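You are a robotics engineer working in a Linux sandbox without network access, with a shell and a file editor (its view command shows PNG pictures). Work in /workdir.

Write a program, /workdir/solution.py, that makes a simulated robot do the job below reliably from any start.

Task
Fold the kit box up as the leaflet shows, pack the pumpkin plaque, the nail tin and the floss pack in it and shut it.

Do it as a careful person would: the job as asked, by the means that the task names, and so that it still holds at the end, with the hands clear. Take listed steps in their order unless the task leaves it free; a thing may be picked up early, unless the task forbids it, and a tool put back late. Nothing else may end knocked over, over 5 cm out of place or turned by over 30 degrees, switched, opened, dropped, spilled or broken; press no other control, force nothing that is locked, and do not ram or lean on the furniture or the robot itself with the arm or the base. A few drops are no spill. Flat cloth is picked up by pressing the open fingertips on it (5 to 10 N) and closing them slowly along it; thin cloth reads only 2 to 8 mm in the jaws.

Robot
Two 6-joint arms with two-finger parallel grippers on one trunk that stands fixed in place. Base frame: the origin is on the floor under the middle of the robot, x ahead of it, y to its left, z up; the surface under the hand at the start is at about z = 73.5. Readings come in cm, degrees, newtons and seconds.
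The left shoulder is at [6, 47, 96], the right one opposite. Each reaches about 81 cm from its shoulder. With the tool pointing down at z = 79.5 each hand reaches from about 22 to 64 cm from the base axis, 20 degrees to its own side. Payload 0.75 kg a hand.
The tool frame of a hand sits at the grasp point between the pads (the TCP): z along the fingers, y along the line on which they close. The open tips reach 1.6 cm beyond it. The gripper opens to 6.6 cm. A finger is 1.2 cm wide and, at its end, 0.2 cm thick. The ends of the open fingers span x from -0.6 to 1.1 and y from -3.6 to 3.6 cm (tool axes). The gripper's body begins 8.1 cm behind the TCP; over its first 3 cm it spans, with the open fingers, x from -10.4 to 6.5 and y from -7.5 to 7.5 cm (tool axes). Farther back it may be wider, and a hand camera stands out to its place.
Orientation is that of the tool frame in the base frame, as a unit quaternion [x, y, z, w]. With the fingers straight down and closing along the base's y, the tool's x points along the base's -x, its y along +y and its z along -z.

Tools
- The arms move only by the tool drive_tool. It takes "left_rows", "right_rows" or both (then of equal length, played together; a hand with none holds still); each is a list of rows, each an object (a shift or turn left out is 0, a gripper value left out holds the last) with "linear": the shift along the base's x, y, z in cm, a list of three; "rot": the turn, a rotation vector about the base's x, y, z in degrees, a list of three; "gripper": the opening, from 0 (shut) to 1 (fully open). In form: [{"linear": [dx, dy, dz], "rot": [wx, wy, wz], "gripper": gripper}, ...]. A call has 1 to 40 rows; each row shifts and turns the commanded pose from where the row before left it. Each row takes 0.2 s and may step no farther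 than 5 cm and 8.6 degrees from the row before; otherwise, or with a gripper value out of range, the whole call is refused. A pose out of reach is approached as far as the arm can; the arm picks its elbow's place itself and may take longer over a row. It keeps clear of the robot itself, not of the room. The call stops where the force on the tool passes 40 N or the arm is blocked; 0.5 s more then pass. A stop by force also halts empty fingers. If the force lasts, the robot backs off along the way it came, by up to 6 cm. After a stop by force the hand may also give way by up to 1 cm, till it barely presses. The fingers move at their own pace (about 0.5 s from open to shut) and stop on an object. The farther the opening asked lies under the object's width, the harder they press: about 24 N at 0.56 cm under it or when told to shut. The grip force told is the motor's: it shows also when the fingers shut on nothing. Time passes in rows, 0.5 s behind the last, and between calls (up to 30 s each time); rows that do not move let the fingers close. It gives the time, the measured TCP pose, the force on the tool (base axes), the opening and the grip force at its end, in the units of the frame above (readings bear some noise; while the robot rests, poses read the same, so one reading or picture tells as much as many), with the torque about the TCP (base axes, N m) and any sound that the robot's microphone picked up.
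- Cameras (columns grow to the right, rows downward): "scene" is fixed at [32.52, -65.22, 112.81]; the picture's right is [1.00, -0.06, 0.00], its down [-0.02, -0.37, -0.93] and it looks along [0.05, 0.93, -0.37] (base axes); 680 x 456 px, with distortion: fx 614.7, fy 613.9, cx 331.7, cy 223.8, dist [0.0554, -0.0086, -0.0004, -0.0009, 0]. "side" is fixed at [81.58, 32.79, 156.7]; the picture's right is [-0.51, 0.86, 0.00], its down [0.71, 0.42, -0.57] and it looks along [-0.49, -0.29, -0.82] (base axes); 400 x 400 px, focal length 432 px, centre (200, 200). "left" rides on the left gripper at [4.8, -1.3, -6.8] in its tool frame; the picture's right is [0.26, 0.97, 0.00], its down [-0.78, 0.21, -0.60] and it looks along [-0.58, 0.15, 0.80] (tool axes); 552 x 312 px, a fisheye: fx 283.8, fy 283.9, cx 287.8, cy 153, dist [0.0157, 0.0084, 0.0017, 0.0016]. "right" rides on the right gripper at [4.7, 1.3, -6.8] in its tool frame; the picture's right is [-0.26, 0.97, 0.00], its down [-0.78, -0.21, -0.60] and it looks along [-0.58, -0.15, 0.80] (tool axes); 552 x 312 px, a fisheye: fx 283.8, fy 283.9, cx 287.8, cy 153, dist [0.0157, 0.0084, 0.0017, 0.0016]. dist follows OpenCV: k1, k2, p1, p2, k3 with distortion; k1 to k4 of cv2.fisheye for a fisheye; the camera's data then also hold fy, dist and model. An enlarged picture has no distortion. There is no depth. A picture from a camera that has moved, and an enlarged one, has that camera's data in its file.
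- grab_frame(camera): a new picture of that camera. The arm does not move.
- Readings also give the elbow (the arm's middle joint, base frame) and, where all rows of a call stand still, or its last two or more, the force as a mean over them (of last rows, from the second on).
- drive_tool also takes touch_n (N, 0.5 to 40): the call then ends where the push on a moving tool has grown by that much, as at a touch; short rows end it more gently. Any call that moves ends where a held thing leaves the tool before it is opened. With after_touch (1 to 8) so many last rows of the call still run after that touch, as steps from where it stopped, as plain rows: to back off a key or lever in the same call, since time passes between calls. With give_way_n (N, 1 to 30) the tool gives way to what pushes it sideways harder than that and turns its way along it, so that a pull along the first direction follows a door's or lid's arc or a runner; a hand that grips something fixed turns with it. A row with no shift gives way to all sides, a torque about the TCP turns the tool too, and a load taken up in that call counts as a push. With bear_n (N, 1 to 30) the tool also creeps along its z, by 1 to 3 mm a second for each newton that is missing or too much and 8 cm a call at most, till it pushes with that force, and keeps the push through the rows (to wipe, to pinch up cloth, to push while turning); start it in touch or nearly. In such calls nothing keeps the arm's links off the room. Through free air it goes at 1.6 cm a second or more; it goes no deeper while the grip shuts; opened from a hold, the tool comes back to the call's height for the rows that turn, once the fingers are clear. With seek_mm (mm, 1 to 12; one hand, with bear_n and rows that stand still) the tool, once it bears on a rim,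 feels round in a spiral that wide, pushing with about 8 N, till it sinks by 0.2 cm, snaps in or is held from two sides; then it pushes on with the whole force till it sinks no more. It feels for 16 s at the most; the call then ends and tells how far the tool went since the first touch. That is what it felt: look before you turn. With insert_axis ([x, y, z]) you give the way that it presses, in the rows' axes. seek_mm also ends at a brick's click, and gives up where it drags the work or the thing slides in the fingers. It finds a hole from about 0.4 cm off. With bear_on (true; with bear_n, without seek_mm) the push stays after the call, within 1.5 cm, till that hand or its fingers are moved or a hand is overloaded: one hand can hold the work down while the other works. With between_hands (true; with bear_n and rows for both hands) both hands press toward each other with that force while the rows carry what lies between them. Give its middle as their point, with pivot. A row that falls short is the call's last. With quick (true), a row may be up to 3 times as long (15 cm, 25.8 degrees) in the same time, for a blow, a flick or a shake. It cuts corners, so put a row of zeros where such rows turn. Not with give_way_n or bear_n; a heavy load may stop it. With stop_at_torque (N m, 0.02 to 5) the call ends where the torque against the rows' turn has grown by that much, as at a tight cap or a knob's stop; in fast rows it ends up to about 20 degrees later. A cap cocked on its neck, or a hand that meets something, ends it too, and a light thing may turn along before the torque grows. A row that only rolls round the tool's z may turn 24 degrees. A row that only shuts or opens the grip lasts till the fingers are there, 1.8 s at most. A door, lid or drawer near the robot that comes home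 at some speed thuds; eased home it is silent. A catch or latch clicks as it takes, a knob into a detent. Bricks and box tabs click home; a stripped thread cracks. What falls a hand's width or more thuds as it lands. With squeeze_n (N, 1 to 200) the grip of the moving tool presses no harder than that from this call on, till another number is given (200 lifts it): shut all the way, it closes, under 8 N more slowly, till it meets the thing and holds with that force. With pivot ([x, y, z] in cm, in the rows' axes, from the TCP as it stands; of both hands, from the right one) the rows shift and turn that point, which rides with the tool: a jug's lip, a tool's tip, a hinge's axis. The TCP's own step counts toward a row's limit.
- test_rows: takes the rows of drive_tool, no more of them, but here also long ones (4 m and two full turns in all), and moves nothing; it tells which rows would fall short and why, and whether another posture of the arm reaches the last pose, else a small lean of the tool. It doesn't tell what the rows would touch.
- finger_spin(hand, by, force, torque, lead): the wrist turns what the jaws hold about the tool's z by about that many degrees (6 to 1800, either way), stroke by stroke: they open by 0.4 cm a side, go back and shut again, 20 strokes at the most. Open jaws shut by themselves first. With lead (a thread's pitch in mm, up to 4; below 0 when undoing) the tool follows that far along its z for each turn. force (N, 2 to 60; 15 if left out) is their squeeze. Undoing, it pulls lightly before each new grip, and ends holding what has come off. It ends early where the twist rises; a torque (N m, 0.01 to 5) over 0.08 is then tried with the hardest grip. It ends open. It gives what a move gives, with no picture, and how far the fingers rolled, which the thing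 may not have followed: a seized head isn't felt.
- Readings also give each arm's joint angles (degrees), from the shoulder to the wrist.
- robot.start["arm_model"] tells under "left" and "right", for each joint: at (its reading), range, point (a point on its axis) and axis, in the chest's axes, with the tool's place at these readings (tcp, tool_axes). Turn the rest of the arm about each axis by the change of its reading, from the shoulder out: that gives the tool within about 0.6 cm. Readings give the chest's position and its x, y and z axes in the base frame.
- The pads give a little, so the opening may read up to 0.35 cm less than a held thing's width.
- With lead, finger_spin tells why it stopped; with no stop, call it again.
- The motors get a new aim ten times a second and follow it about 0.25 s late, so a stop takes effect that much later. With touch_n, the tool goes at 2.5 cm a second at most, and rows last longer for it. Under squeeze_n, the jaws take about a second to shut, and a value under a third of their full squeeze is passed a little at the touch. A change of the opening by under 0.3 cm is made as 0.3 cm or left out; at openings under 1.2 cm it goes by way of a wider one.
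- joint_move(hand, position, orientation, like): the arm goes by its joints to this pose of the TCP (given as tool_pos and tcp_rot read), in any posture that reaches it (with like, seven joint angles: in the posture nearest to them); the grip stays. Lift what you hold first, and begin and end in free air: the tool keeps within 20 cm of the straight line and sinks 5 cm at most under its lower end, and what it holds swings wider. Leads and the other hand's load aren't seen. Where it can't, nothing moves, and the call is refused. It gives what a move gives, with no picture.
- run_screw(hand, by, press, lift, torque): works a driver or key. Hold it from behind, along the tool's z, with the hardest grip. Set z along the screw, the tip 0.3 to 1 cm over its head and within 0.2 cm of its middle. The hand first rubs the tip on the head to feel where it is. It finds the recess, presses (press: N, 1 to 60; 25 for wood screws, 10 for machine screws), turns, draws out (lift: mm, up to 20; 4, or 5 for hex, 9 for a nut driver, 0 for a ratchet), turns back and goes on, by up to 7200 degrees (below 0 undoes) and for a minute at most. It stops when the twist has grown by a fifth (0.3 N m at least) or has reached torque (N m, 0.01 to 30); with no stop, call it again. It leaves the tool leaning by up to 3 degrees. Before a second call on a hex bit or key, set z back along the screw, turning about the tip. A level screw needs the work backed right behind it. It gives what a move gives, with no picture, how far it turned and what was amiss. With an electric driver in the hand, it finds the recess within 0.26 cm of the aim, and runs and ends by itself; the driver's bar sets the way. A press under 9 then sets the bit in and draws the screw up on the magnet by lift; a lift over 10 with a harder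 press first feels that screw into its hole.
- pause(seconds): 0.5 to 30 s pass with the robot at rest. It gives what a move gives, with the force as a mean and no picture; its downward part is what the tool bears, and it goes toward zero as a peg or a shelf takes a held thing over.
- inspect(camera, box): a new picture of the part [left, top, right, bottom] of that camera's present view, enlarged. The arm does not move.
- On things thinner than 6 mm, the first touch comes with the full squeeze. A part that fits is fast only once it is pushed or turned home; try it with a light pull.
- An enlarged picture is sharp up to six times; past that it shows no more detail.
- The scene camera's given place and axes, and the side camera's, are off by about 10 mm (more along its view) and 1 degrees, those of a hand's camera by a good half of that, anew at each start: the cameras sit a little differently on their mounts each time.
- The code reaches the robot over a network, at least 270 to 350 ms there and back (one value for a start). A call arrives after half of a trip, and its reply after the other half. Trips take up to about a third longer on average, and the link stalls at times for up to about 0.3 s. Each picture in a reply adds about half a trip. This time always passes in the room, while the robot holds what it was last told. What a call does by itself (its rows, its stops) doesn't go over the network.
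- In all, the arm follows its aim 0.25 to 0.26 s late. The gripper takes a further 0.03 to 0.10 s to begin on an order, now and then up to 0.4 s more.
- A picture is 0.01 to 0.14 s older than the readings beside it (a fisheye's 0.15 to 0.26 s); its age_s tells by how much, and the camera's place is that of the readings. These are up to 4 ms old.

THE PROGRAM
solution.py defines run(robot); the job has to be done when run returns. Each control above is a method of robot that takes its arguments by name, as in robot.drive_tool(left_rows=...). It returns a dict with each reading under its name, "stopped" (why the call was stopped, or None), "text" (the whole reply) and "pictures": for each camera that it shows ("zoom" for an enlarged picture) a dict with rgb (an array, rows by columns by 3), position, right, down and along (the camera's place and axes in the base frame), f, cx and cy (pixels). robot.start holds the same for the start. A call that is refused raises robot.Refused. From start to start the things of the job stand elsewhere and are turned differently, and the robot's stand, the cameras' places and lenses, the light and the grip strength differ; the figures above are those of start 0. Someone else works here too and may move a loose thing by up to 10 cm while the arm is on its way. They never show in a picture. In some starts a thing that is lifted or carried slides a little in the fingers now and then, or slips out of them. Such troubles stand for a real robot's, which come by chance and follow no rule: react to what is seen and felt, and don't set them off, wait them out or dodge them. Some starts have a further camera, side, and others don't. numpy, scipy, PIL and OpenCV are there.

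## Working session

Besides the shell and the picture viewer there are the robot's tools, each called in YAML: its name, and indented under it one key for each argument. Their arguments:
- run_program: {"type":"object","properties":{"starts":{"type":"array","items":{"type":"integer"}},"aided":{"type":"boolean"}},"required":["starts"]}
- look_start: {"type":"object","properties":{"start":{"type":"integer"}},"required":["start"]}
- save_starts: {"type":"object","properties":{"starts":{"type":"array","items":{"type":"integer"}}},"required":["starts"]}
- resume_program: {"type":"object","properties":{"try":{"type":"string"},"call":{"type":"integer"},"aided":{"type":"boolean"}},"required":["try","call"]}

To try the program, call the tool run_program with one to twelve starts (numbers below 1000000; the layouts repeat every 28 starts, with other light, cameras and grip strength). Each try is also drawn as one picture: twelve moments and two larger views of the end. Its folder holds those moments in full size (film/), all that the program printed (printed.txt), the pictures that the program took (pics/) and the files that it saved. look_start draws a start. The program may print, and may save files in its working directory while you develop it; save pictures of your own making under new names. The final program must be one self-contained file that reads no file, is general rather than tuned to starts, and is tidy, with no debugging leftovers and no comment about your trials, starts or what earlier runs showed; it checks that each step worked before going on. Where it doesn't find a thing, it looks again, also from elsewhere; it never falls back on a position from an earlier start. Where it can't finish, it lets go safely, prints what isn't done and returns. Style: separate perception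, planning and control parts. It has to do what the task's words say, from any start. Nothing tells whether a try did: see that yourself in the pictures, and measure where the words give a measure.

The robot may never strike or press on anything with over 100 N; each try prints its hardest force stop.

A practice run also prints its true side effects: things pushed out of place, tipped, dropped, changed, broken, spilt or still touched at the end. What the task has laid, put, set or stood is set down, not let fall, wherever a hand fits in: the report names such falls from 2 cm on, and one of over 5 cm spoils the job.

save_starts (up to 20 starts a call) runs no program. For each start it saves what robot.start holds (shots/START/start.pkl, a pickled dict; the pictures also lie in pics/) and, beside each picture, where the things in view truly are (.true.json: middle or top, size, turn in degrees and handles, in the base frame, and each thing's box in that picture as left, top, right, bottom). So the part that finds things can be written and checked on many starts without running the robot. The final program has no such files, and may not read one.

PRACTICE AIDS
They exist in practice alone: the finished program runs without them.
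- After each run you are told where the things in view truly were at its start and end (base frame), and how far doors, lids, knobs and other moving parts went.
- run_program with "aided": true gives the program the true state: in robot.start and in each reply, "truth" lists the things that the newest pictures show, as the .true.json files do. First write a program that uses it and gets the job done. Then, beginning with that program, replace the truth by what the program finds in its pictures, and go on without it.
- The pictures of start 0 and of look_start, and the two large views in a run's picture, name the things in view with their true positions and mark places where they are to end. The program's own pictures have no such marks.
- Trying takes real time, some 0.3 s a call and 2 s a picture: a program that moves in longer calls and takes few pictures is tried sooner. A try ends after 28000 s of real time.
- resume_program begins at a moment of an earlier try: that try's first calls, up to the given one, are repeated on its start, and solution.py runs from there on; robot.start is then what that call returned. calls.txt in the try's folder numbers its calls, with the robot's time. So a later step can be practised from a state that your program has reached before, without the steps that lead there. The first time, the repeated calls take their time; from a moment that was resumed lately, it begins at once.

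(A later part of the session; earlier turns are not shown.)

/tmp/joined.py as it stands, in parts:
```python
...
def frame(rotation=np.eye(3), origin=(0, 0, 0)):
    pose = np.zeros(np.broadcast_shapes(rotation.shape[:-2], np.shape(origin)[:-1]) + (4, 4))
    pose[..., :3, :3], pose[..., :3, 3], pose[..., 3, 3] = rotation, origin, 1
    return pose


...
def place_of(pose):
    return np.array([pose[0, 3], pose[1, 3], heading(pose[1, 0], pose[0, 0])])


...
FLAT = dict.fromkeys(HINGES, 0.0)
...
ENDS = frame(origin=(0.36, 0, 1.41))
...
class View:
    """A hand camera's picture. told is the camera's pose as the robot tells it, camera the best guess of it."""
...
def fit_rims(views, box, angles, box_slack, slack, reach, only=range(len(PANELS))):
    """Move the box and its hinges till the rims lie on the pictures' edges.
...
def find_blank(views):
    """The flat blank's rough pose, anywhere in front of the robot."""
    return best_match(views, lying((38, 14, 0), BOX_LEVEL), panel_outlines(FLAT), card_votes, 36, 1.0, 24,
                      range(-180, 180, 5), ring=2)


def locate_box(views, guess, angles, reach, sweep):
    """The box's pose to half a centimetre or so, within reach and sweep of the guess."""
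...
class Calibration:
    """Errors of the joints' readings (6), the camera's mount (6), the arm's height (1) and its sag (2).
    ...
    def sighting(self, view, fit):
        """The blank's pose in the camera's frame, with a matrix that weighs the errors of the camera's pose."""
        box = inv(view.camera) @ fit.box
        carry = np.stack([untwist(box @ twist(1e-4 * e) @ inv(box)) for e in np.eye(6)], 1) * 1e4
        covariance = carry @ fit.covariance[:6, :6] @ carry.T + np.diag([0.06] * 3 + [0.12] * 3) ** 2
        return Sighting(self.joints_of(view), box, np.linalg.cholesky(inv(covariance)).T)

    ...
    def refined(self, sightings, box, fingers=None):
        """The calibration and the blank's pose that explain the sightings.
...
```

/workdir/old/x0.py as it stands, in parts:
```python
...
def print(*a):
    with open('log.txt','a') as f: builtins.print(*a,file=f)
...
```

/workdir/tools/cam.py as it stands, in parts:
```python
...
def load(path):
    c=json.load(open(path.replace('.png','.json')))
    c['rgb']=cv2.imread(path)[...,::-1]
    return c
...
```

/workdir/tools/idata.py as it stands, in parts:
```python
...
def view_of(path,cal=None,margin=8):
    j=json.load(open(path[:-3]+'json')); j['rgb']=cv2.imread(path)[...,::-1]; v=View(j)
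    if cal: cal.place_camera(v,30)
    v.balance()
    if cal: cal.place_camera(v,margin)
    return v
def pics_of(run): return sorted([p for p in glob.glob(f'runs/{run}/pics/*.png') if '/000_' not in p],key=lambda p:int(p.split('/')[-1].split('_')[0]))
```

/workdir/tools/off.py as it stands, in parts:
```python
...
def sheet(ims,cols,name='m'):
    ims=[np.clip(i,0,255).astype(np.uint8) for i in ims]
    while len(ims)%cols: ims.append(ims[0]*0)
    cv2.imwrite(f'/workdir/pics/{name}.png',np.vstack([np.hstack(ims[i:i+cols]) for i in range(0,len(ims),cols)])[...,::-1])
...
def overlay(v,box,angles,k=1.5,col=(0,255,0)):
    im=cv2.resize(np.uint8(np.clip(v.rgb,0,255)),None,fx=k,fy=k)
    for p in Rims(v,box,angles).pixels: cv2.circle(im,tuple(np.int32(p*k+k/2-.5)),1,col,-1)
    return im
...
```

View /workdir/pics/m.png

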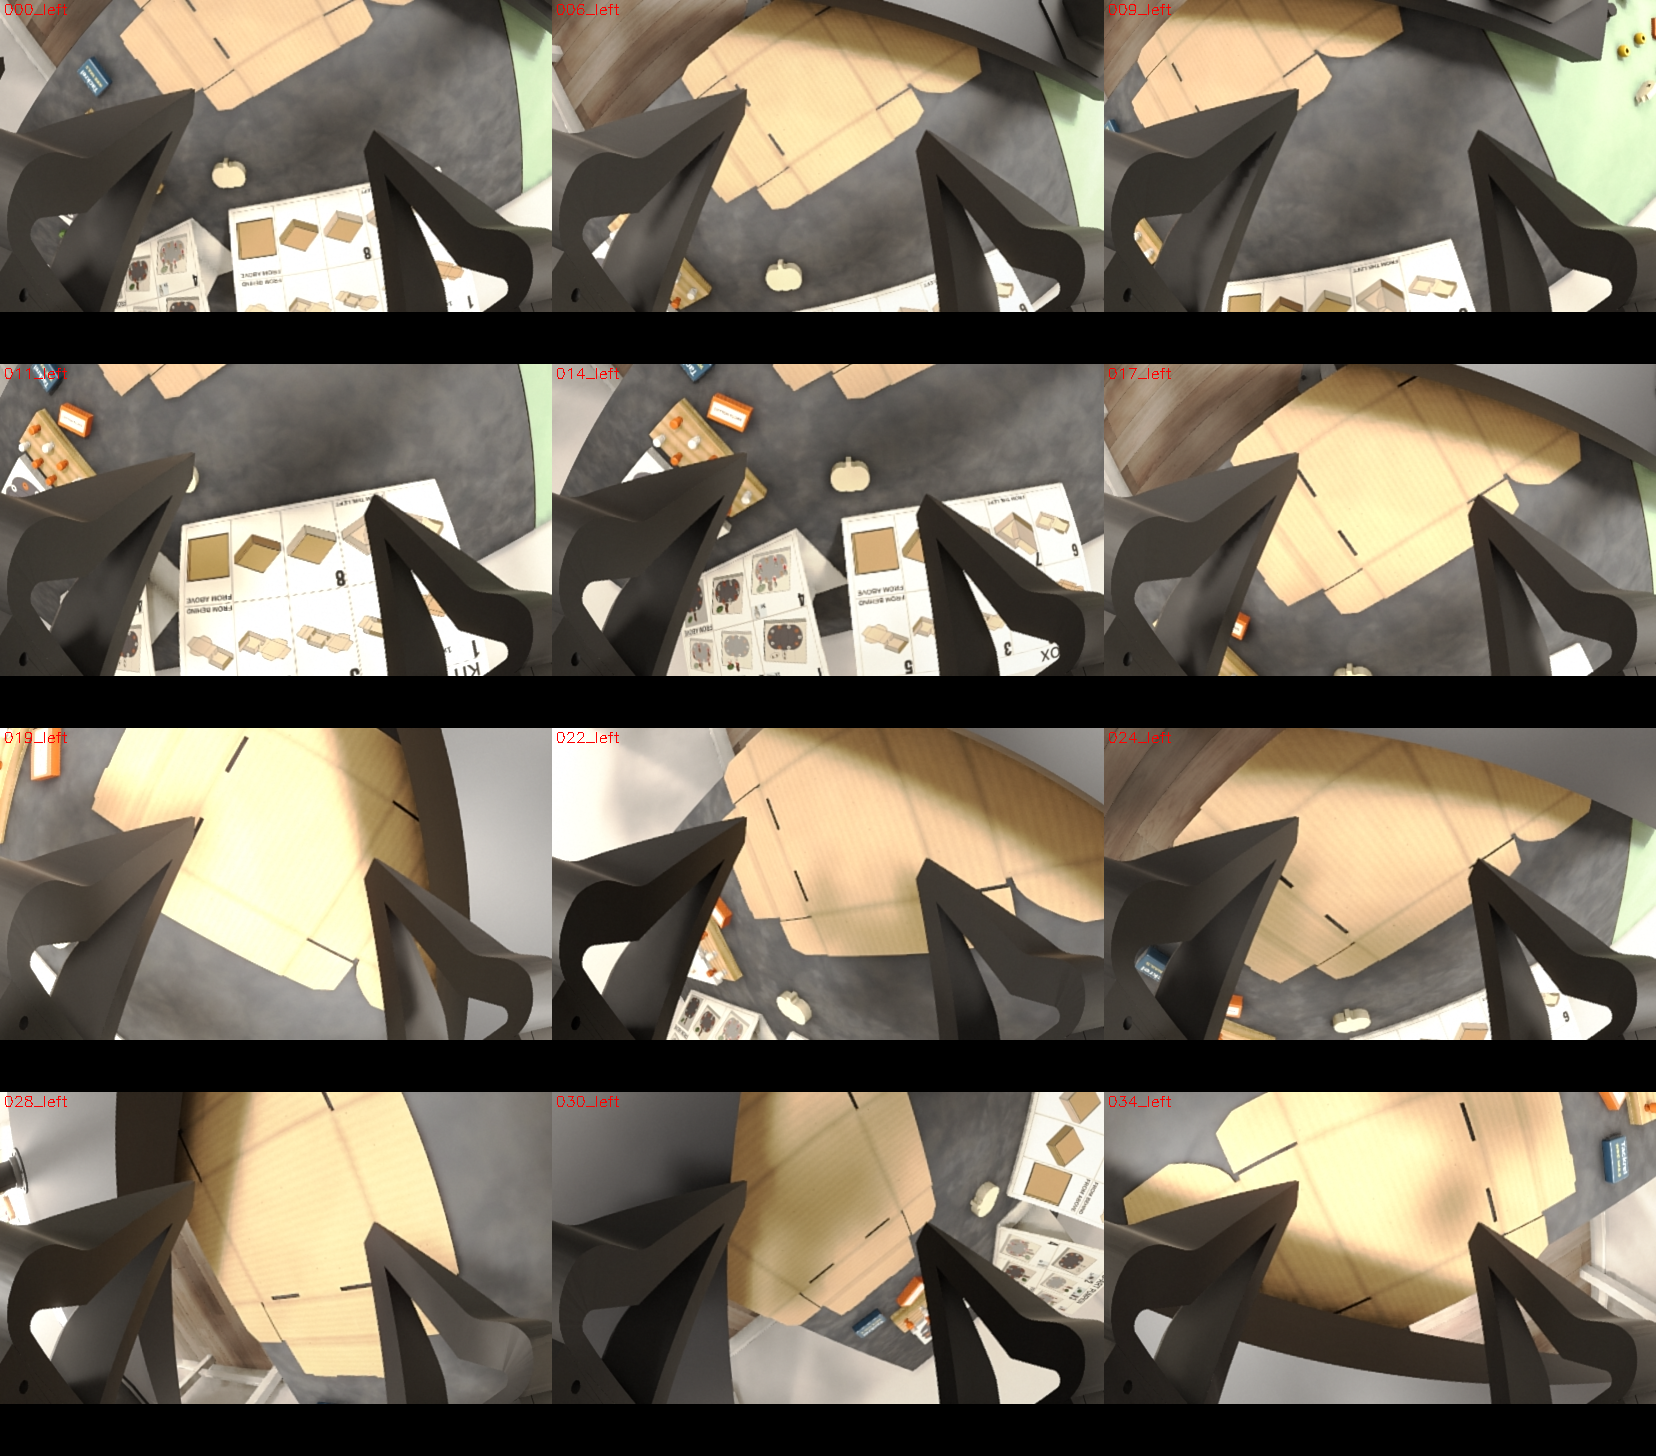

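```bash
cd /workdir && cat src/d_fit.py; cat tools/idata.py; cat tools/py; ls tools
```

```text
# ---------------------------------------------------------------- the box in pictures
def first_hits(eye, points, frames):
    """For each panel, where the ray from the eye through each point meets it (1 at the point)."""
    hits = np.full((len(PANELS), len(points)), np.inf)
    for row, (name, panel) in zip(hits, PANELS.items()):
        axes, origin = frames[name][:3, :3], frames[name][:3, 3]
        start, way = (eye - origin) @ axes, (points - eye) @ axes
        t = (np.sign(start[2]) * HALF_CARD - start[2]) / (way[:, 2] + 1e-9)
        xy = start[:2] + t[:, None] * way[:, :2]
        near = np.flatnonzero((t > 0) & np.all((xy > panel.corners.min(0)) & (xy < panel.corners.max(0)), 1))
        met = near[panel.holds(xy[near])] if len(near) else near
        row[met] = t[met]
    return hits


class Rims:
    """The card's edges that a view should show (of the panels numbered in only), as points in its picture."""

    def __init__(self, view, box, angles, only=range(len(PANELS))):
        self.view, self.frames, self.to_camera = view, panel_frames(angles), inv(view.camera) @ box
        eye = inv(self.to_camera)[:3, 3]
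        index = np.flatnonzero(np.isin(BORDER_OWNER, only))
        poses, cut = border_frames(self.frames)[index], BORDER_CUT[index]
        middle, face = apply(poses, BORDER_POINT[index]), poses[:, :3, 2]
        normal = apply(poses, BORDER_NORMAL[index]) - poses[:, :3, 3]
        facing, onto = (np.sum(direction * unit(eye - middle), 1) for direction in (face, normal))
        face = face * np.sign(facing)[:, None]
        points = middle + HALF_CARD * face
        outward = np.where((onto > 0.5)[:, None], -face, normal)
        pixels, along, out = (view.pixels(apply(self.to_camera, points + 0.02 * direction))
                              for direction in (0, np.cross(face, normal), outward))
        across = unit((along - pixels) @ [[0, 1], [-1, 0]])
        across *= np.sign(np.sum((out - pixels) * across, 1))[:, None]
        grazing = np.abs(facing) < 0.12
        shown = np.flatnonzero(view.sees(pixels) & (~grazing | cut & (onto > 0.5)))
        targets = np.vstack([points[shown], (points + 0.2 * outward)[shown]])
        hits, beside = np.split(first_hits(eye, targets, self.frames), 2, 1)
        hits[BORDER_OWNER[index[shown]], np.arange(len(shown))] = np.inf
        backed = beside.min(0, initial=np.inf) < np.inf
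        keep = (hits.min(0, initial=np.inf) > 0.99) & (cut[shown] | ~backed)
        shown, backed = shown[keep], backed[keep]
        self.owner, self.points = BORDER_OWNER[index[shown]], points[shown]
        self.pixels, self.across = pixels[shown], across[shown]
        self.backed, self.either_way = backed, grazing[shown] | backed & (onto[shown] < 0.2)

    def measure(self, reach):
        """How far (pixels) from each point the picture has a fitting edge, and its contrast."""
        blur, steps = max(0.8, reach / 12), np.arange(-reach - 4, reach + 4.1, 0.5)
        pixels = self.pixels[:, None] + self.across[:, None] * steps[:, None]
        rgb = ndimage.gaussian_filter1d(self.view.sample(pixels), 2 * blur, axis=1)
        slope, inner, outer = -np.gradient(rgb, axis=1)[:, 8:-8] * 5 * blur, rgb[:, 4:-12], rgb[:, 12:-4]
        redder = np.maximum(slope[..., 0], slope[..., 0] - slope[..., 2])
        inward = redder / (inner[..., 0] + 30) * (warmth(inner) > 0.035)
        outward = -slope[..., 0] / (outer[..., 0] + 30) * (warmth(outer) > 0.035) * self.either_way[:, None]
        contrast = np.maximum(inward, outward) * self.view.sees(pixels[:, 8:-8])
        steps, rows = steps[8:-8], np.arange(len(pixels))
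        peak = (contrast >= np.roll(contrast, 1, 1)) & (contrast >= np.roll(contrast, -1, 1))
        merit = peak * np.sqrt(np.maximum(contrast, 0)) * (1 - 0.6 * (steps / (reach + 1)) ** 2)
        best = merit[:, 1:-1].argmax(1) + 1
        a, b, c = (contrast[rows, best + i] for i in (-1, 0, 1))
        return steps[best] + 0.5 * np.clip(0.5 * (a - c) / (a - 2 * b + c - 1e-9), -1, 1), b * peak[rows, best]

    def support(self):
        offset, contrast = self.measure(3)
        return np.sum(np.minimum(contrast / 0.15, 1) * np.exp(-(offset / 2.5) ** 2) - 0.35)

    def jacobian(self, hinges):
        """How far each point moves across its edge with the box's twist and with the hinges' angles."""
        local = apply(self.to_camera, self.points)
        pull = np.stack([np.sum((self.view.pixels(local + 1e-3 * way) - self.pixels) * self.across, 1) * 1e3
                         for way in self.to_camera[:3, :3].T], 1)
        columns = [pull, np.radians(np.cross(self.points, pull))]
        for name in hinges:
            axis, point = self.frames[name][:3, :3] @ PANELS[name].axis, apply(self.frames[name], PANELS[name].hinge)
            columns.append(np.radians(np.cross(self.points - point, pull) @ axis) * np.isin(self.owner, moved_by(name)))
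        return np.column_stack(columns)


Fit = namedtuple('Fit', 'box angles covariance share count')


def fit_rims(views, box, angles, box_slack, slack, reach, only=range(len(PANELS))):
    """Move the box and its hinges till the rims lie on the pictures' edges.

    box_slack and slack are the standard deviations of the box's twist and of the hinges that may move.
    """
    prior = 1 / np.r_[box_slack, list(slack.values())] ** 2
    x = np.zeros(len(prior))

    def state():
        return box @ twist(x[:6]), {**angles, **{name: angles[name] + d for name, d in zip(slack, x[6:])}}

    for reach in [r for r in (40, 30, 20, 14, 9, 6, 4, 3, 2.5) if r <= reach]:
        rims = [Rims(view, *state(), only) for view in views]
        offset, contrast = np.hstack([part.measure(reach) for part in rims])
        jacobian, scale, step = np.vstack([part.jacobian(slack) for part in rims]), max(0.7, reach / 5), 0 * x
        for _ in range(6):
            miss = offset - jacobian @ step
            weight = np.clip(contrast / 0.15, 0, 1) * (contrast > 0.04) / (1 + (miss / scale) ** 2) / (2 * scale) ** 2
            information = jacobian.T @ (jacobian * weight[:, None]) + np.diag(prior)
            step = np.linalg.solve(information, jacobian.T @ (weight * offset) - prior * x)
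        x = x + step
    found = (np.abs(miss) < 1.5) & (contrast > 0.04)
    return Fit(*state(), inv(information), found.sum() / max(len(found), 1), int(found.sum()))


class Likeness:
    """How well the views show the box at a pose, for any angles: by the card's area and by its edges."""

    def __init__(self, views, box):
        self.views, self.box, self.chart = views, box, Chart(box, 40, 0.25)
        self.votes = [seen * card_votes(rgb) for rgb, seen in map(self.chart.colours, views)]

    def __call__(self, angles, only=range(len(PANELS))):
        outlines = panel_outlines(angles)
        return sum(np.sum(votes * self.chart.shadow(view, outlines)) * self.chart.cell ** 2
                   + Rims(view, self.box, angles, only).support() for view, votes in zip(self.views, self.votes))

    def best_angle(self, angles, hinge, low, high):
        """The angle of a hinge that fits best, and by how much it beats the clearly different ones."""
        trials = np.arange(low, high + 0.1, 2.0)
        merits = np.array([self({**angles, hinge: trial}, moved_by(hinge)) for trial in trials])
        best = merits.argmax()
        return trials[best], merits[best] - merits[np.abs(trials - trials[best]) > 11].max(initial=-np.inf)


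def find_blank(views):
    """The flat blank's rough pose, anywhere in front of the robot."""
    return best_match(views, lying((38, 14, 0), BOX_LEVEL), panel_outlines(FLAT), card_votes, 36, 1.0, 24,
                      range(-180, 180, 5), ring=2)


def locate_box(views, guess, angles, reach, sweep):
    """The box's pose to half a centimetre or so, within reach and sweep of the guess."""
    outlines = panel_outlines(angles)
    if reach > 4:
        guess = best_match(views, guess, outlines, card_votes, 40, 1.0, reach, np.arange(-sweep, sweep + 1, 3), 0.3)
        reach, sweep = 3, 6
    return best_match(views, guess, outlines, card_votes, 40, 0.5, reach, np.arange(-sweep, sweep + 1, 1.5), 0.5)


def track_box(views, guess, angles, ranges, reach=4, sweep=15):
    """Fit the box to the views; the hinges in ranges may stand anywhere in theirs. Gives the fit and its least lead."""
    known = [n for n in range(len(PANELS)) if n not in moved_by(*ranges)]
    slack = {name: 3 for name in HINGES if angles[name] or angles.get(PANELS[name].parent) and name in EARS}
    shapes = [angles] + [{**angles, **{hinge: low + 10 for hinge, (low, _) in ranges.items()}}] * bool(ranges)
    starts = [guess] + [locate_box(views, guess, shape, reach, sweep) for shape in shapes]
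    fit = max((fit_rims(views, shifted(start, HALF_CARD * Z), angles, [0.7, 0.7, 0.1, 0.25, 0.25, 2], slack, 9, known)
               for start in starts), key=lambda fit: fit.count)
    pairs = itertools.product(*[np.arange(low + 4, high, 10) for low, high in list(ranges.values())[:2]])
    shapes = [angles] + [{**angles, **dict(zip(ranges, pair))} for pair in pairs if len(pair) > 1]
    angles, leads = dict(max(shapes, key=Likeness(views, fit.box))), {}
    for _ in range(1 + (len(ranges) > 1)):
        likeness = Likeness(views, fit.box)
        for hinge, (low, high) in ranges.items():
            angles[hinge], leads[hinge] = likeness.best_angle(angles, hinge, low, high)
        fit = fit_rims(views, fit.box, angles, [0.4, 0.4, 0.1, 0.2, 0.2, 1.5], {**slack, **dict.fromkeys(ranges, 4)}, 6)
        angles.update({hinge: fit.angles[hinge] for hinge in ranges})
    return fit._replace(box=lying(place_of(fit.box), BOX_LEVEL), angles=angles), min(leads.values(), default=np.inf)


def doubt_left(views, box, angles, hinges):
    """How ill the views would tell the box's place and the hinges' angles; about 1 for each that they tell fairly."""
    fair = np.r_[0.06, 0.06, 0.25, np.ones(len(hinges))]
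    information = np.eye(len(fair)) / 100
    for view in views:
        rims = Rims(view, box, angles)
        jacobian = np.delete(rims.jacobian(hinges), [2, 3, 4], 1) * fair * np.where(rims.backed, 0.15, 0.5)[:, None]
        information += jacobian.T @ jacobian
    return np.sqrt(np.diag(inv(information))).sum()
BY={i.name:i for i in ITEMS}
def true_item(r,name):
    t=r['truth'].get(name)
    if not t: return None
    return inv(r['M'])@lying(np.r_[t['centre'][:2],t['yaw']],t['foot_top_z'][1])
def in_box(r,name): return room_inside(BY[name],inv(true_box(r))@true_item(r,name))>-2
def all_finds(runs=('090','091','092','093','095')): return [r for run in runs for r in records(run,'finds.pkl')]
def crop(v,p,half=6,cell=0.08):
    c=Chart(frame(origin=p[:3,3]),half,cell); rgb,seen=c.colours(v); return rgb*np.where(seen,1,.5)[...,None]
def view_of(path,cal=None,margin=8):
    j=json.load(open(path[:-3]+'json')); j['rgb']=cv2.imread(path)[...,::-1]; v=View(j)
    if cal: cal.place_camera(v,30)
    v.balance()
    if cal: cal.place_camera(v,margin)
    return v
def pics_of(run): return sorted([p for p in glob.glob(f'runs/{run}/pics/*.png') if '/000_' not in p],key=lambda p:int(p.split('/')[-1].split('_')[0]))
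#!/bin/bash
# runs a script (file or stdin) with tools/off.py loaded; removes the old montage first
rm -f /workdir/pics/m.png; cd /workdir; PYTHONPATH=/workdir/tools:$PYTHONPATH exec python3 -c "from off import *; exec(compile(open(sys.argv[1]).read() if len(sys.argv)>1 else sys.stdin.read(),'script','exec'))" "$@"
cam.py
dev.py
dry.py
e.py
e_plain.py
ed.py
ev.py
idata.py
inew.py
lay.py
lg
lib.py
lidstat.py
mk.py
mont.py
off.py
peek.py
picof.py
py
seq.py
sum.sh
t_old.py
vw.py
why.py
x_land.py
```

```bash
cd /workdir && cat src/c_view.py; sed -n 1,140p src/h_ctrl.py; cat tools/off.py
```

```text
# ================================================================ perception
MAT_GREY = 90.0


class View:
    """A hand camera's picture. told is the camera's pose as the robot tells it, camera the best guess of it."""

    def __init__(self, picture, opening=OPEN):
        self.rgb, self.opening = np.asarray(picture['rgb'], np.float32), opening
        self.told = frame(np.column_stack([picture[k] for k in ('right', 'down', 'along')]), picture['position'])
        self.camera = self.told
        self.focal = np.array([picture['f'], picture.get('fy', picture['f'])])
        self.centre = np.array([picture['cx'], picture['cy']])
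        self.terms = np.r_[np.array(picture['dist'], float)[3::-1], 1]
        self.size = np.array(self.rgb.shape[1::-1])
        self.fingers = self.hidden = np.zeros(self.rgb.shape[:2], bool)

    def seen_from(self, camera):
        """A view that stands for the same camera at another pose."""
        view = copy.copy(self)
        view.camera, view.hidden = camera, self.fingers
        return view

    def pixels(self, points):
        """Where the fisheye shows these points (camera coordinates)."""
        x, y, z = np.moveaxis(points, -1, 0)
        r = np.hypot(x, y) + 1e-9
        t = np.minimum(np.arctan2(r, z), 1.5)
        return points[..., :2] * (t * np.polyval(self.terms, t * t) / r)[..., None] * self.focal + self.centre

    def sees(self, pixels, margin=3):
        inside = np.all((pixels >= margin) & (pixels <= self.size - 1 - margin), -1)
        u, v = np.moveaxis(np.clip(pixels, 0, self.size - 1).round().astype(int), -1, 0)
        return inside & ~self.hidden[v, u]

    def sample(self, pixels):
        if pixels.size == 0:
            return np.zeros(pixels.shape[:-1] + (3,), np.float32)
        return cv2.remap(self.rgb, pixels.astype(np.float32), None, cv2.INTER_LINEAR, borderMode=cv2.BORDER_REPLICATE)

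    def points_at(self, height):
        """For each pixel, the point of this height that it looks at; far off where it looks upward."""
        plane = (grid(*map(np.arange, self.size)).transpose(1, 0, 2) - self.centre) / self.focal
        t = np.linspace(0, 1.5, 100)
        t = np.interp(norm(plane, axis=-1, keepdims=True), t * np.polyval(self.terms, t * t), t)
        rays = np.dstack([unit(plane) * np.sin(t), np.cos(t)]) @ self.camera[:3, :3].T
        return self.camera[:3, 3] + rays * (self.camera[2, 3] - height) / np.maximum(-rays[..., 2:], 0.01)

    def hide_fingers(self, lens, opening, margin):
        mask = np.zeros(self.rgb.shape[:2], np.uint8)
        for sign in (-1, 1):
            hull = cv2.convexHull(self.pixels(apply(inv(lens), finger_hull(sign, opening))).round().astype(np.int32))
            cv2.fillPoly(mask, [hull], 1)
            cv2.polylines(mask, [hull], True, 1, 2 * margin)
        self.fingers = self.hidden = mask > 0

    def hide_beam(self):
        behind = np.minimum(self.points_at(BEAM_TOP)[..., 0], self.points_at(BEAM_BOTTOM)[..., 0]) < BEAM_EDGE + 0.5
        self.hidden = self.fingers | behind

    def balance(self):
        """Take the light's colour and strength out, so that the dark mat shows as MAT_GREY."""
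        shown = self.rgb[~self.hidden]
        grey = shown[(shown.max(1) < 140) & (np.ptp(shown, axis=1) < 0.28 * shown.max(1))]
        if len(grey) > 2000:
            self.rgb = self.rgb * (MAT_GREY / np.median(grey, 0))


class Chart:
    """A square grid on a level plane, round the origin of a frame. A picture shows on it as if all lay flat."""

    def __init__(self, pose, half, cell):
        self.pose, self.half, self.cell = pose, half, cell
        self.ticks = np.arange(-half, half + cell / 2, cell)

    def colours(self, view):
        points = grid(self.ticks, self.ticks, [0])[:, :, 0]
        pixels = view.pixels(apply(inv(view.camera) @ self.pose, points))
        return view.sample(pixels), view.sees(pixels)

    def cells(self, view, points):
        """The grid coordinates at which the view shows these points (in the chart's frame)."""
        eye = apply(inv(self.pose), view.camera[:3, 3])
        scale = eye[2] / np.maximum(eye[2] - points[..., 2:], 0.1 * eye[2])
        return (eye[:2] + (points[..., :2] - eye[:2]) * scale + self.half) / self.cell

    def shadow(self, view, polygons):
        """The cells in which the view shows these polygons."""
        mask = np.zeros((len(self.ticks),) * 2, np.uint8)
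        for polygon in polygons:
            cv2.fillPoly(mask, [(16 * self.cells(view, polygon)[:, ::-1]).round().astype(np.int32)], 1, shift=4)
        return mask.astype(np.float32)


def best_match(views, pose, polygons, votes_for, half, cell, reach, yaws, pull=0.0, ring=0.0):
    """The pose near the given one at which the polygons cover most votes in the views.

    Votes in a ring round the polygons count against a pose, and pull draws the match toward the given pose.
    """
    wide, narrow = Chart(pose, half + reach, cell), Chart(pose, half, cell)
    votes = [np.float32(seen * votes_for(rgb)) for rgb, seen in map(wide.colours, views)]
    shifts = grid(*[np.arange(-reach, reach + cell / 2, cell)] * 2, [0])[:, :, 0]
    disc = cv2.getStructuringElement(cv2.MORPH_ELLIPSE, (2 * round(ring / cell) + 1,) * 2)
    best = (-np.inf, pose)
    for yaw in yaws:
        shadows = [narrow.shadow(view, [polygon @ turn(Z, yaw).T for polygon in polygons]) for view in views]
        score = sum(cv2.matchTemplate(vote, 2 * shadow - cv2.dilate(shadow, disc), cv2.TM_CCORR)
                    for vote, shadow in zip(votes, shadows))
        score = score * cell ** 2 - pull * (norm(shifts, axis=-1) + abs(yaw) / 5)
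        at = np.unravel_index(score.argmax(), score.shape)
        best = max(best, (score[at], pose @ frame(turn(Z, yaw), shifts[at])), key=lambda match: match[0])
    return best[1]


def warmth(rgb):
    """About 0 for grey, white and green, 0.1 to 0.25 for the card, more for orange."""
    return (rgb[..., 0] - rgb[..., 2]) / (rgb.sum(-1) + 40)


def is_card(rgb):
    return (warmth(rgb) > 0.06) & (rgb[..., 0] > 1.02 * rgb[..., 1]) & (rgb[..., 0] < 1.7 * rgb[..., 1])


def card_votes(rgb):
    return 2.0 * is_card(rgb) - 1


# ================================================================ control
class Trouble(Exception):
    """A step did not go as planned."""


class Link:
    """The robot, with its newest readings and the number of clicks heard."""

    def __init__(self, robot):
        self.robot, self.readings, self.clicks = robot, robot.start, 0

    def call(self, tool, **arguments):
        try:
            self.readings = getattr(self.robot, tool)(**arguments)
        except self.robot.Refused as refusal:
            raise Trouble(f'{tool} was refused: {refusal}') from None
        self.clicks += self.readings['text'].count('click')
        return self.readings

    def drive(self, ways, carrying=False, **options):
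        """Drive each arm through its way, a row for each step; gives the number of rows that were done."""
        reply = self.call('drive_tool', **{arm.side + '_rows': list(map(arm.row, way)) for arm, way in ways.items()},
                          **options)
        stop = reply['stopped'] or next((reply[key] for key in reply if 'out of reach' in key), None)
        if not stop:
            return max(map(len, ways.values()))
        for arm in ways:
            arm.restart(arm.told_pose())
        let_go = re.search(r'row (\d+).*held thing', str(stop))
        if let_go and not carrying:
            return max(int(let_go[1]) - 1, 1)
        raise Trouble(f'a move fell short: {stop}')


class Arm:
    """Drives one hand to true poses, making up for calibration, sag, friction and the joints' softness.

    Steps are given in the frame 'base'.
    """
    STIFFNESS = np.array([0.75, 5, 4, 1, 2, 0.5])
    FRICTION = np.array([0.02, 0.75, 0.38, 0.1, 0.2, 0.1])

    def __init__(self, link, side):
        self.link, self.side, self.base, self.squeeze = link, side, np.eye(4), 200
        self.view = View(link.robot.start['pictures'][side])
        self.calibration = Calibration(side, inv(self.told_pose()) @ self.view.told)
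        self.restart(self.told_pose())

    def reading(self, name):
        return np.array(self.link.readings[f'{self.side}_{name}'], float)

    def told_pose(self):
        return frame(Rotation.from_quat(self.reading('tcp_rot')).as_matrix(), self.reading('tool_pos')) @ ENDS

    def pose(self):
        return self.calibration.hand(joint_angles(self.side, self.told_pose()))

    def aim(self):
        return self.calibration.hand(self.q)

    def lag(self, step):
        """How far the hand is from a step's place, in the axes of base."""
        return (step.pose - inv(self.base) @ self.pose())[:3, 3]

    def opening(self):
        return float(self.reading('grip_width'))

    def force(self):
        """The force that the world exerts on the hand."""
        return self.reading('mean force' if f'{self.side}_mean force' in self.link.readings else 'ft_force')

    def torque_about(self, point):
        """The world's torque on the hand (N m, in the axes of base) about a point given in the hand's frame."""
        lever = self.told_pose()[:3, :3] @ (-ENDS[:3, 3] - point) / 100
        return (self.reading('ft_torque') + np.cross(lever, self.reading('ft_force'))) @ self.base[:3, :3]

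    def look(self, margin=5):
        """A view that is taken with the hand at rest, since a picture is older than the readings beside it."""
        told = self.told_pose() @ self.calibration.told_lens
        for _ in range(4):
            view = View(self.link.robot.grab_frame(camera=self.side)['pictures'][self.side], self.opening())
            moved, told = norm(untwist(inv(told) @ view.told)), view.told
            if moved < 0.35:
                break
        self.view = self.calibration.place_camera(view, margin)
        self.view.balance()
        return self.view

    def restart(self, sent):
        """Go on from where the hand is, with this as the pose that the motors were last given."""
        self.sent, self.q = sent, joint_angles(self.side, self.told_pose())
        self.drag, self.strain, self.push, self.excess = np.zeros(6), np.zeros(6), np.zeros(3), 0.0

    def command(self, q):
        friction = self.FRICTION * self.drag * np.interp(norm(self.push), (0, 10), (1, 0.45))
        q = q - sag(q, 1.22, 0.42) - (0, 0, 0, 0, 0.08, 0) + friction + self.strain
        return links(self.side, within_ranges(self.side, q))[2]

    def resync(self):
        """In free air: give the motors an absolute pose, so that their aim is known exactly."""
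        self.restart(self.sent)
        tcp = self.command(self.q) @ inv(ENDS)
        self.link.call('joint_move', hand=self.side, position=tcp[:3, 3].tolist(),
                       orientation=Rotation.from_matrix(tcp[:3, :3]).as_quat().tolist(),
                       like=self.reading('joint angles').tolist())
        self.sent = tcp @ ENDS

    def trim(self):
        """In free air: take what is left of the tracking error into the next rows."""
        if norm((self.pose() - self.aim())[:3, 3]) > 1.4:
            raise Trouble('something holds the hand up')
        self.sent, self.excess = self.command(joint_angles(self.side, self.told_pose())), 0.0

    def row(self, step):
        q, push = self.calibration.readings(self.base @ step.pose), self.base[:3, :3] @ step.push
        axes, points, hand = links(self.side, q)
        strain = np.sum(axes * np.cross(apply(hand, step.at) - points, push), 1) / 100 / self.STIFFNESS
        self.drag = np.clip(self.drag + (q - self.q + 0.3 * (strain - self.strain)) / 0.06, -1, 1)
        self.q, self.strain, self.push = q, strain, push
        before, after = self.sent @ inv(ENDS), self.command(q) @ inv(ENDS)
        shift, swing = (after - before)[:3, 3], rotvec(after[:3, :3] @ before[:3, :3].T)
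        share = 1 / max(norm(shift) / 4.9, norm(swing) / 8.5, 1)
        self.sent = frame(turn(swing, share) @ before[:3, :3], before[:3, 3] + share * shift) @ ENDS
        row = {'linear': (share * shift).tolist(), 'rot': (share * swing).tolist()}
        return row if step.opening is None else {**row, 'gripper': float(np.clip(step.opening / OPEN, 0, 1))}

    def move(self, *steps, speed=2.5, spin=6.0, rest=0, squeeze=None, **options):
        """Go straight through the steps (speed in cm and spin in degrees a row), then rest for so many rows."""
        way, start, push = [], inv(self.base) @ self.aim(), self.push @ self.base[:3, :3]
        for step in steps:
            swing = rotvec(step.pose[:3, :3] @ start[:3, :3].T)
            first, last = apply(start, step.at), apply(step.pose, step.at)
            joints = np.ptp(self.calibration.readings(self.base @ np.array([start, step.pose])), axis=0).max()
            count = int(np.ceil(max(norm(last - first) / speed, norm(swing) / spin, min(joints, 90) / (1.5 * spin),
                                    norm(step.push - push) / 8, 0.5) - 0.01))
            for part in np.arange(1, count + 1) / count:
                axes = turn(swing, part) @ start[:3, :3]
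                pose = frame(axes, first + part * (last - first) - axes @ step.at)
# offline helper: from off import *
import sys,glob,pickle,time,json
sys.path.insert(0,'/workdir/tools')
_src=''.join(open(f).read() for f in sorted(glob.glob('/workdir/src/*.py')))+open('/workdir/tools/dev.py').read()
open('/tmp/joined.py','w').write(_src); exec(compile(_src,'/tmp/joined.py','exec'))
def records(run,file):
    for f in sorted(glob.glob(f'/workdir/runs/{run}*/{file}')):
        with open(f,'rb') as h:
            while h.peek(1):
                r=pickle.load(h); r['run']=f.split('/')[-2]; yield r
def sheet(ims,cols,name='m'):
    ims=[np.clip(i,0,255).astype(np.uint8) for i in ims]
    while len(ims)%cols: ims.append(ims[0]*0)
    cv2.imwrite(f'/workdir/pics/{name}.png',np.vstack([np.hstack(ims[i:i+cols]) for i in range(0,len(ims),cols)])[...,::-1])
def room_image(room,tag=''):
    h=np.array(room.heights); im=cv2.applyColorMap(np.uint8(np.sqrt(h/27)*255),cv2.COLORMAP_JET)[...,::-1].copy(); im[h==0]=40
    im=cv2.resize(np.ascontiguousarray(im.transpose(1,0,2)[::-1]),None,fx=2,fy=2,interpolation=cv2.INTER_NEAREST); cv2.putText(im,tag,(2,14),0,.5,(255,255,255)); return im
def draw(im,P,col=(255,255,255),closed=1): cv2.polylines(im,[np.int32(np.c_[P[:,0]*4,(70-P[:,1])*4])],closed,col)
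def setups():
    for r in records('08[23]','setup.pkl'):
        r=thaw(r); r['all']=r['views']['left']+r['views']['right']; [v.balance() for v in r['all']]; yield r
class FakeArm:
    def __init__(s,side,cal): s.side=side; s.calibration=cal; s.q=cal.readings(frame(downward(),(27,-42*SIGN[side],102.5)))
    def aim(s): return s.calibration.hand(s.q)
def true_of(r): return {TRUE_NAMES.get(k[8:],k[8:]):t['now'] for k,t in r['truth'].items() if 'now' in t}
def true_box(r): t=r['truth']['kit box']; return inv(r['M'])@lying(np.r_[t['centre'][:2],t['yaw']],BOX_LEVEL)
def overlay(v,box,angles,k=1.5,col=(0,255,0)):
    im=cv2.resize(np.uint8(np.clip(v.rgb,0,255)),None,fx=k,fy=k)
    for p in Rims(v,box,angles).pixels: cv2.circle(im,tuple(np.int32(p*k+k/2-.5)),1,col,-1)
    return im
exec(open('/workdir/tools/why.py').read())
def planner_of(st):
    st=thaw(dict(st)); by={i.name:i for i in ITEMS}
    P=Planner({s:FakeArm(s,st['arms'][s]['calibration']) for s in SIGN}); P.room=st['room']; P.items={by[k]:p for k,p in st['items'].items() if k not in st['packed']}; return P
```

```bash
cd /workdir && cat runs/099_start92/pics/000_left.json; echo; cat > /tmp/s1.py <<'EOF'
exec(open('tools/idata.py').read())
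run=sys.argv[2] if len(sys.argv)>2 else '099_start92'
ps=[p for p in pics_of(run) if 'left' in p][:11]
st=pickle.load(open(glob.glob('shots/*/start.pkl')[0],'rb'))
print(ps)
EOF
tools/py /tmp/s1.py; ls shots; cat tools/e.py
```

```text
{"position": [27.56, 12.98, 112.95], "right": [-0.2534, 0.9672, 0.0163], "down": [0.7833, 0.1953, 0.5902], "along": [0.5677, 0.1624, -0.8071], "f": 283.8, "cx": 287.8, "cy": 153.0, "fy": 283.9, "dist": [0.0157, 0.0084, 0.0017, 0.0016], "model": "fisheye", "age_s": 0.229}
['runs/099_start92/pics/006_left.png', 'runs/099_start92/pics/009_left.png', 'runs/099_start92/pics/011_left.png', 'runs/099_start92/pics/014_left.png', 'runs/099_start92/pics/017_left.png', 'runs/099_start92/pics/019_left.png', 'runs/099_start92/pics/022_left.png', 'runs/099_start92/pics/024_left.png', 'runs/099_start92/pics/028_left.png', 'runs/099_start92/pics/030_left.png', 'runs/099_start92/pics/034_left.png']
0
1
10
11
12
13
14
15
16
17
18
19
2
20
21
22
23
24
25
26
27
3
4
5
6
7
8
9
# ---- logging
def T(h):
    t = true_angles(2); return round(t[h]) if h in t else '?'
def job_state(job):
    return dict(arms={s: {k: v for k, v in a.__dict__.items() if k not in ('link', 'view')} for s, a in job.arms.items()}, box=job.lookout.box, angles=dict(job.angles), room=job.planner.room,
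                items={i.name: p for i, p in job.planner.items.items()}, floor=job.crew.floor, time=job.crew.link.readings['time'], parked=set(job.crew.parked), locked=job.locked, packed=[i.name for i in job.packed], M=DEV.get('M'))
def restore(job, st):
    st = thaw(st); by = {i.name: i for i in ITEMS}; DEV['n'] = st['n']; DEV['M'] = st['M']; DEV['truth'] = st['truth']
    for s, a in job.arms.items(): a.__dict__.update(st['arms'][s]); a.view.hide_fingers(a.calibration.lens, OPEN, 5)
    job.lookout.box, job.lookout.angles, job.planner.room = st['box'], st['angles'], st['room']; job.planner.items = {by[k]: p for k, p in st['items'].items() if k not in st['packed']}
    job.crew.floor, job.crew.parked, job.locked, job.packed = st['floor'], st['parked'], st['locked'], [by[k] for k in st['packed']]; job.lookout.fixed = set(['front', 'top', 'inner'] + SIDES + FRONT_EARS) if job.locked else set()
def save(job): record('states.pkl', **job_state(job))
def err(pose, name='kit box'):
    e = place_of(DEV['M'] @ pose) - true_place(name); e[2] = (e[2] + 90) % 180 - 90; return e
def after_setup(r, job):
    DEV['M'] = lying(true_place(), BOX_LEVEL) @ inv(job.lookout.box) if 'kit box' in DEV['truth'] else np.eye(4)
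    note('SETUP', place_of(job.lookout.box), *[err(p, i.name) for i, p in job.planner.items.items()], f"{_time.time()-DEV['t0']:.0f}s")
def after_track(r, views, guess, angles, ranges, *a):
    DEV['fits'] = DEV.get('fits', []) + [f'{r[0].share:.2f}/{r[0].count}/{min(r[1], 99):.0f}']
    record('views.pkl', view=views[-1], nth=len(views), guess=guess, angles=dict(angles), ranges=ranges, args=a, M=DEV['M'], fit=r[0].angles)
def after_observe(r, look, ranges, side, least):
    t = true_angles(1); off = [f'{short(h)}{look.angles[h]:.0f}/{t[h]:.0f}' for h in t if h not in ranges and abs(look.angles[h] - t[h]) > 6]
    note(DEV.pop('did', side), *[f'{short(h)}={look.angles[h]:.0f}/{T(h)}' for h in ranges], *[f"^{DEV['max'].get(h, 0):.0f}" for h in list(ranges)[-1:] if DEV.get('max')], 'e', err(look.box), *DEV.pop('fits', []), *(['OFF'] + off if off else []))
def before_perform(crew, stroke, base):
    DEV['max'] = {}
    m = crew.planner.margins('left', [stroke], base)[0]; DEV['did'] = f"{stroke.kind}{len(stroke.work)} m{m:.1f}" 
wrap(Job, 'set_up', after=after_setup); wrap(None, 'track_box', after=after_track); wrap(Lookout, 'observe', after=after_observe); wrap(Crew, 'perform', before=before_perform)
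wrap(Planner, 'moving', after=lambda r, p, box, angles, demands, wishes: note('place', place_of(box), '->', place_of(r.way[-1]), p.fitness(box, demands), '->', r[2], p.fitness(r.way[-1], wishes), 'items', len(p.items)))
def start_trace(hinges, name='kit box'):
    def f(crew, *a):
        DEV['trace'] = (hinges, name, lying(true_place(name))); note('TRACE', *hinges, *[f"m{JOB.planner.margins(side, [s], a[-1][side])[0]:.1f}" for s in a if isinstance(s, Stroke) for side in ['right' if s.work[0].pose[1, 2] > 0 else 'left']])
    return f
def after_drive(r, link, ways, *a, **k):
    for h, v in true_angles(0).items(): DEV.setdefault('max', {})[h] = max(v, DEV.get('max', {}).get(h, -99))
    if 'trace' not in DEV: return
    hinges, name, first = DEV['trace']; t = true_angles(0)
    for arm in ways:
        if np.allclose(arm.base, np.eye(4)) and hinges: continue
        base = arm.base if hinges else lying(true_place(name)); tip = (inv(base) @ (np.eye(4) if hinges else DEV['M']) @ arm.pose())[:3, 3] + (0, 7.65 * bool(hinges), 0); f = arm.force() @ base[:3, :3]
        note('  ', arm.side[0], tip, 'F', *[f'{v:.0f}' for v in f], '|', *[f'{t[h]:.0f}' if h in t else '?' for h in hinges], '' if hinges else f'w{arm.opening():.1f}', '|', place_of(inv(first) @ lying(true_place(name))))
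wrap(Link, 'drive', after=after_drive)
wrap(Crew, 'crease_front', before=start_trace(['front', 'top', 'inner'])); wrap(Crew, 'lock_front', before=start_trace(['front', 'top', 'inner'] + SIDES + FRONT_EARS)); wrap(Crew, 'lift_lid', before=start_trace(['back', 'lid', 'flap'] + WINGS + BACK_EARS)); wrap(Crew, 'shut_lid', before=start_trace(['back', 'lid', 'flap'] + WINGS + BACK_EARS))
wrap(Crew, 'carry', before=lambda crew, haul, source: start_trace([], [i.name for i, p in JOB.planner.items.items() if p is source][0])(crew))
wrap(Job, 'attempt', after=lambda *a: DEV.pop('trace', 0))
wrap(Job, 'haul', before=lambda job, item, r: note('haul', item.name, r.side, r.margin, 'w', r.grasp.width, 'lean', np.degrees(np.arccos(-r.grasp.pose[2, 2])), place_of(job.planner.items[item]), '->', place_of(r.goal)))
wrap(Item, 'find', after=lambda r, item, views, *a: 'M' in DEV and (record('finds.pkl', view=views[-1], name=item.name, args=a, M=DEV['M']), note('find', item.name, None if r is None else err(r, item.name), '' if r is None else f'{item.match(views[-1:], r, item.postures[0], .1, .1, [0])[1]:.2f}')))
wrap(Crew, 'withdraw', before=lambda c: note('WITHDRAW', repr(sys.exc_info()[1])[:150]))
wrap(Job, 'make_room', before=lambda job, *a, **k: save(job))
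wrap(Planner, 'route', after=lambda r, p, side, *a: len(r) > 2 and p.margin(side, np.array(r)[1:-1], least_bend=0) < -.5 and note('route', side, p.margin(side, np.array(r)[:, None], least_bend=0)))
wrap(Arm, 'trim', before=lambda a: norm((a.pose() - a.aim())[:3, 3]) > 0.55 and note('LAG', a.side, (a.pose() - a.aim())[:3, 3], a.force()))
def after_look(v, arm, *a):
    m = norm(untwist(inv(arm.told_pose() @ arm.calibration.told_lens) @ v.told))
    if m > 0.25: note('MOVED', arm.side, f'{m:.2f}', arm.q)
wrap(Arm, 'look', after=after_look)
def run(robot):
    global JOB
    job = JOB = Job(Counted(robot))
    try:
        if STATE: restore(job, min(pickle.loads(zlib.decompress(base64.b64decode(STATE))), key=lambda st: abs(st['time'] - robot.start['time'])))
        else: job.set_up()
        experiment(job); note('DONE', f"{_time.time()-DEV['t0']:.0f}s")
    except Exception as e:
        note('FAIL', repr(e)[:300], [(f.name, f.lineno) for f in traceback.extract_tb(e.__traceback__)][1:]); job.crew.withdraw()
    for side in SIGN: job.attempt(job.crew.park, side)
def experiment(job): job.work()
```

save_starts:
  starts: [92]

```text
shots/92: start.pkl, pics/000_scene.true.json, pics/000_right.true.json, pics/000_left.true.json, pics/000_side.true.json
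```

```bash
cd /workdir && cat > tools/sdata.py <<'EOF'
exec(open('tools/idata.py').read())
def told_lens(run,side):
    n=int(run.split('start')[1]); n=n if os.path.exists(f'shots/{n}') else n%28
    st=pickle.load(open(f'shots/{n}/start.pkl','rb'))
    told=frame(Rotation.from_quat(st[side+'_tcp_rot']).as_matrix(),st[side+'_tool_pos'])@ENDS
    return inv(told)@View(st['pictures'][side]).told
import os
EOF
cat > /tmp/s1.py <<'EOF'
exec(open('tools/sdata.py').read())
run=sys.argv[2] if len(sys.argv)>2 else '099_start92'
ps=[p for p in pics_of(run) if 'left' in p][:11]
cal=Calibration('left',told_lens(run,'left'))
vs=[view_of(p,cal,30) for p in ps[:4]]
b0=find_blank(vs); box=locate_box(vs,b0,FLAT,2,6); print(place_of(b0),place_of(box))
ims=[overlay(v,box,FLAT,1) for v in vs[:2]]; S=[]
for p in ps[4:]:
    v=view_of(p,cal,30); g=locate_box([v],box,FLAT,4,9); fit=fit_rims([v],g,FLAT,[1.5]*3+[4]*3,{},30 if len(S)<3 else 20)
    print(p[-12:],place_of(g).round(1),place_of(fit.box).round(1),fit.share,fit.count)
    im=overlay(v,fit.box,FLAT,1); im[v.hidden]//=2; ims.append(im)
    if fit.share>.7 and fit.count>70:
        S.append(cal.sighting(v,fit)); cal,box=cal.refined(S,box)
sheet(ims,3)
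EOF
tools/py /tmp/s1.py; python3 -c "
import json
for t in json.load(open('/workdir/shots/92/pics/000_left.true.json')):
    print(str(t)[:300])" | head -8
```

```text
[31.  9. 45.] [31.  9. 45.]
017_left.png [27.8  6.5 36. ] [27.6  7.2 36.8] 0.2080536912751678 31
019_left.png [25.3  9.  51. ] [24.9  8.5 49.3] 0.1111111111111111 9
022_left.png [28.9  9.7 43.5] [29.5  9.4 44.4] 0.9927007299270073 136
024_left.png [31.2  8.3 48.5] [29.7  8.7 45.8] 0.9671052631578947 147
028_left.png [25.7  6.1 35.2] [26.2  7.4 29.1] 0.16666666666666666 32
030_left.png [28.2  8.5 44.2] [28.1  8.7 44.2] 0.9836065573770492 180
034_left.png [23.7  8.  53. ] [26.7  6.9 50.7] 0.5094339622641509 54
time_s
things
```

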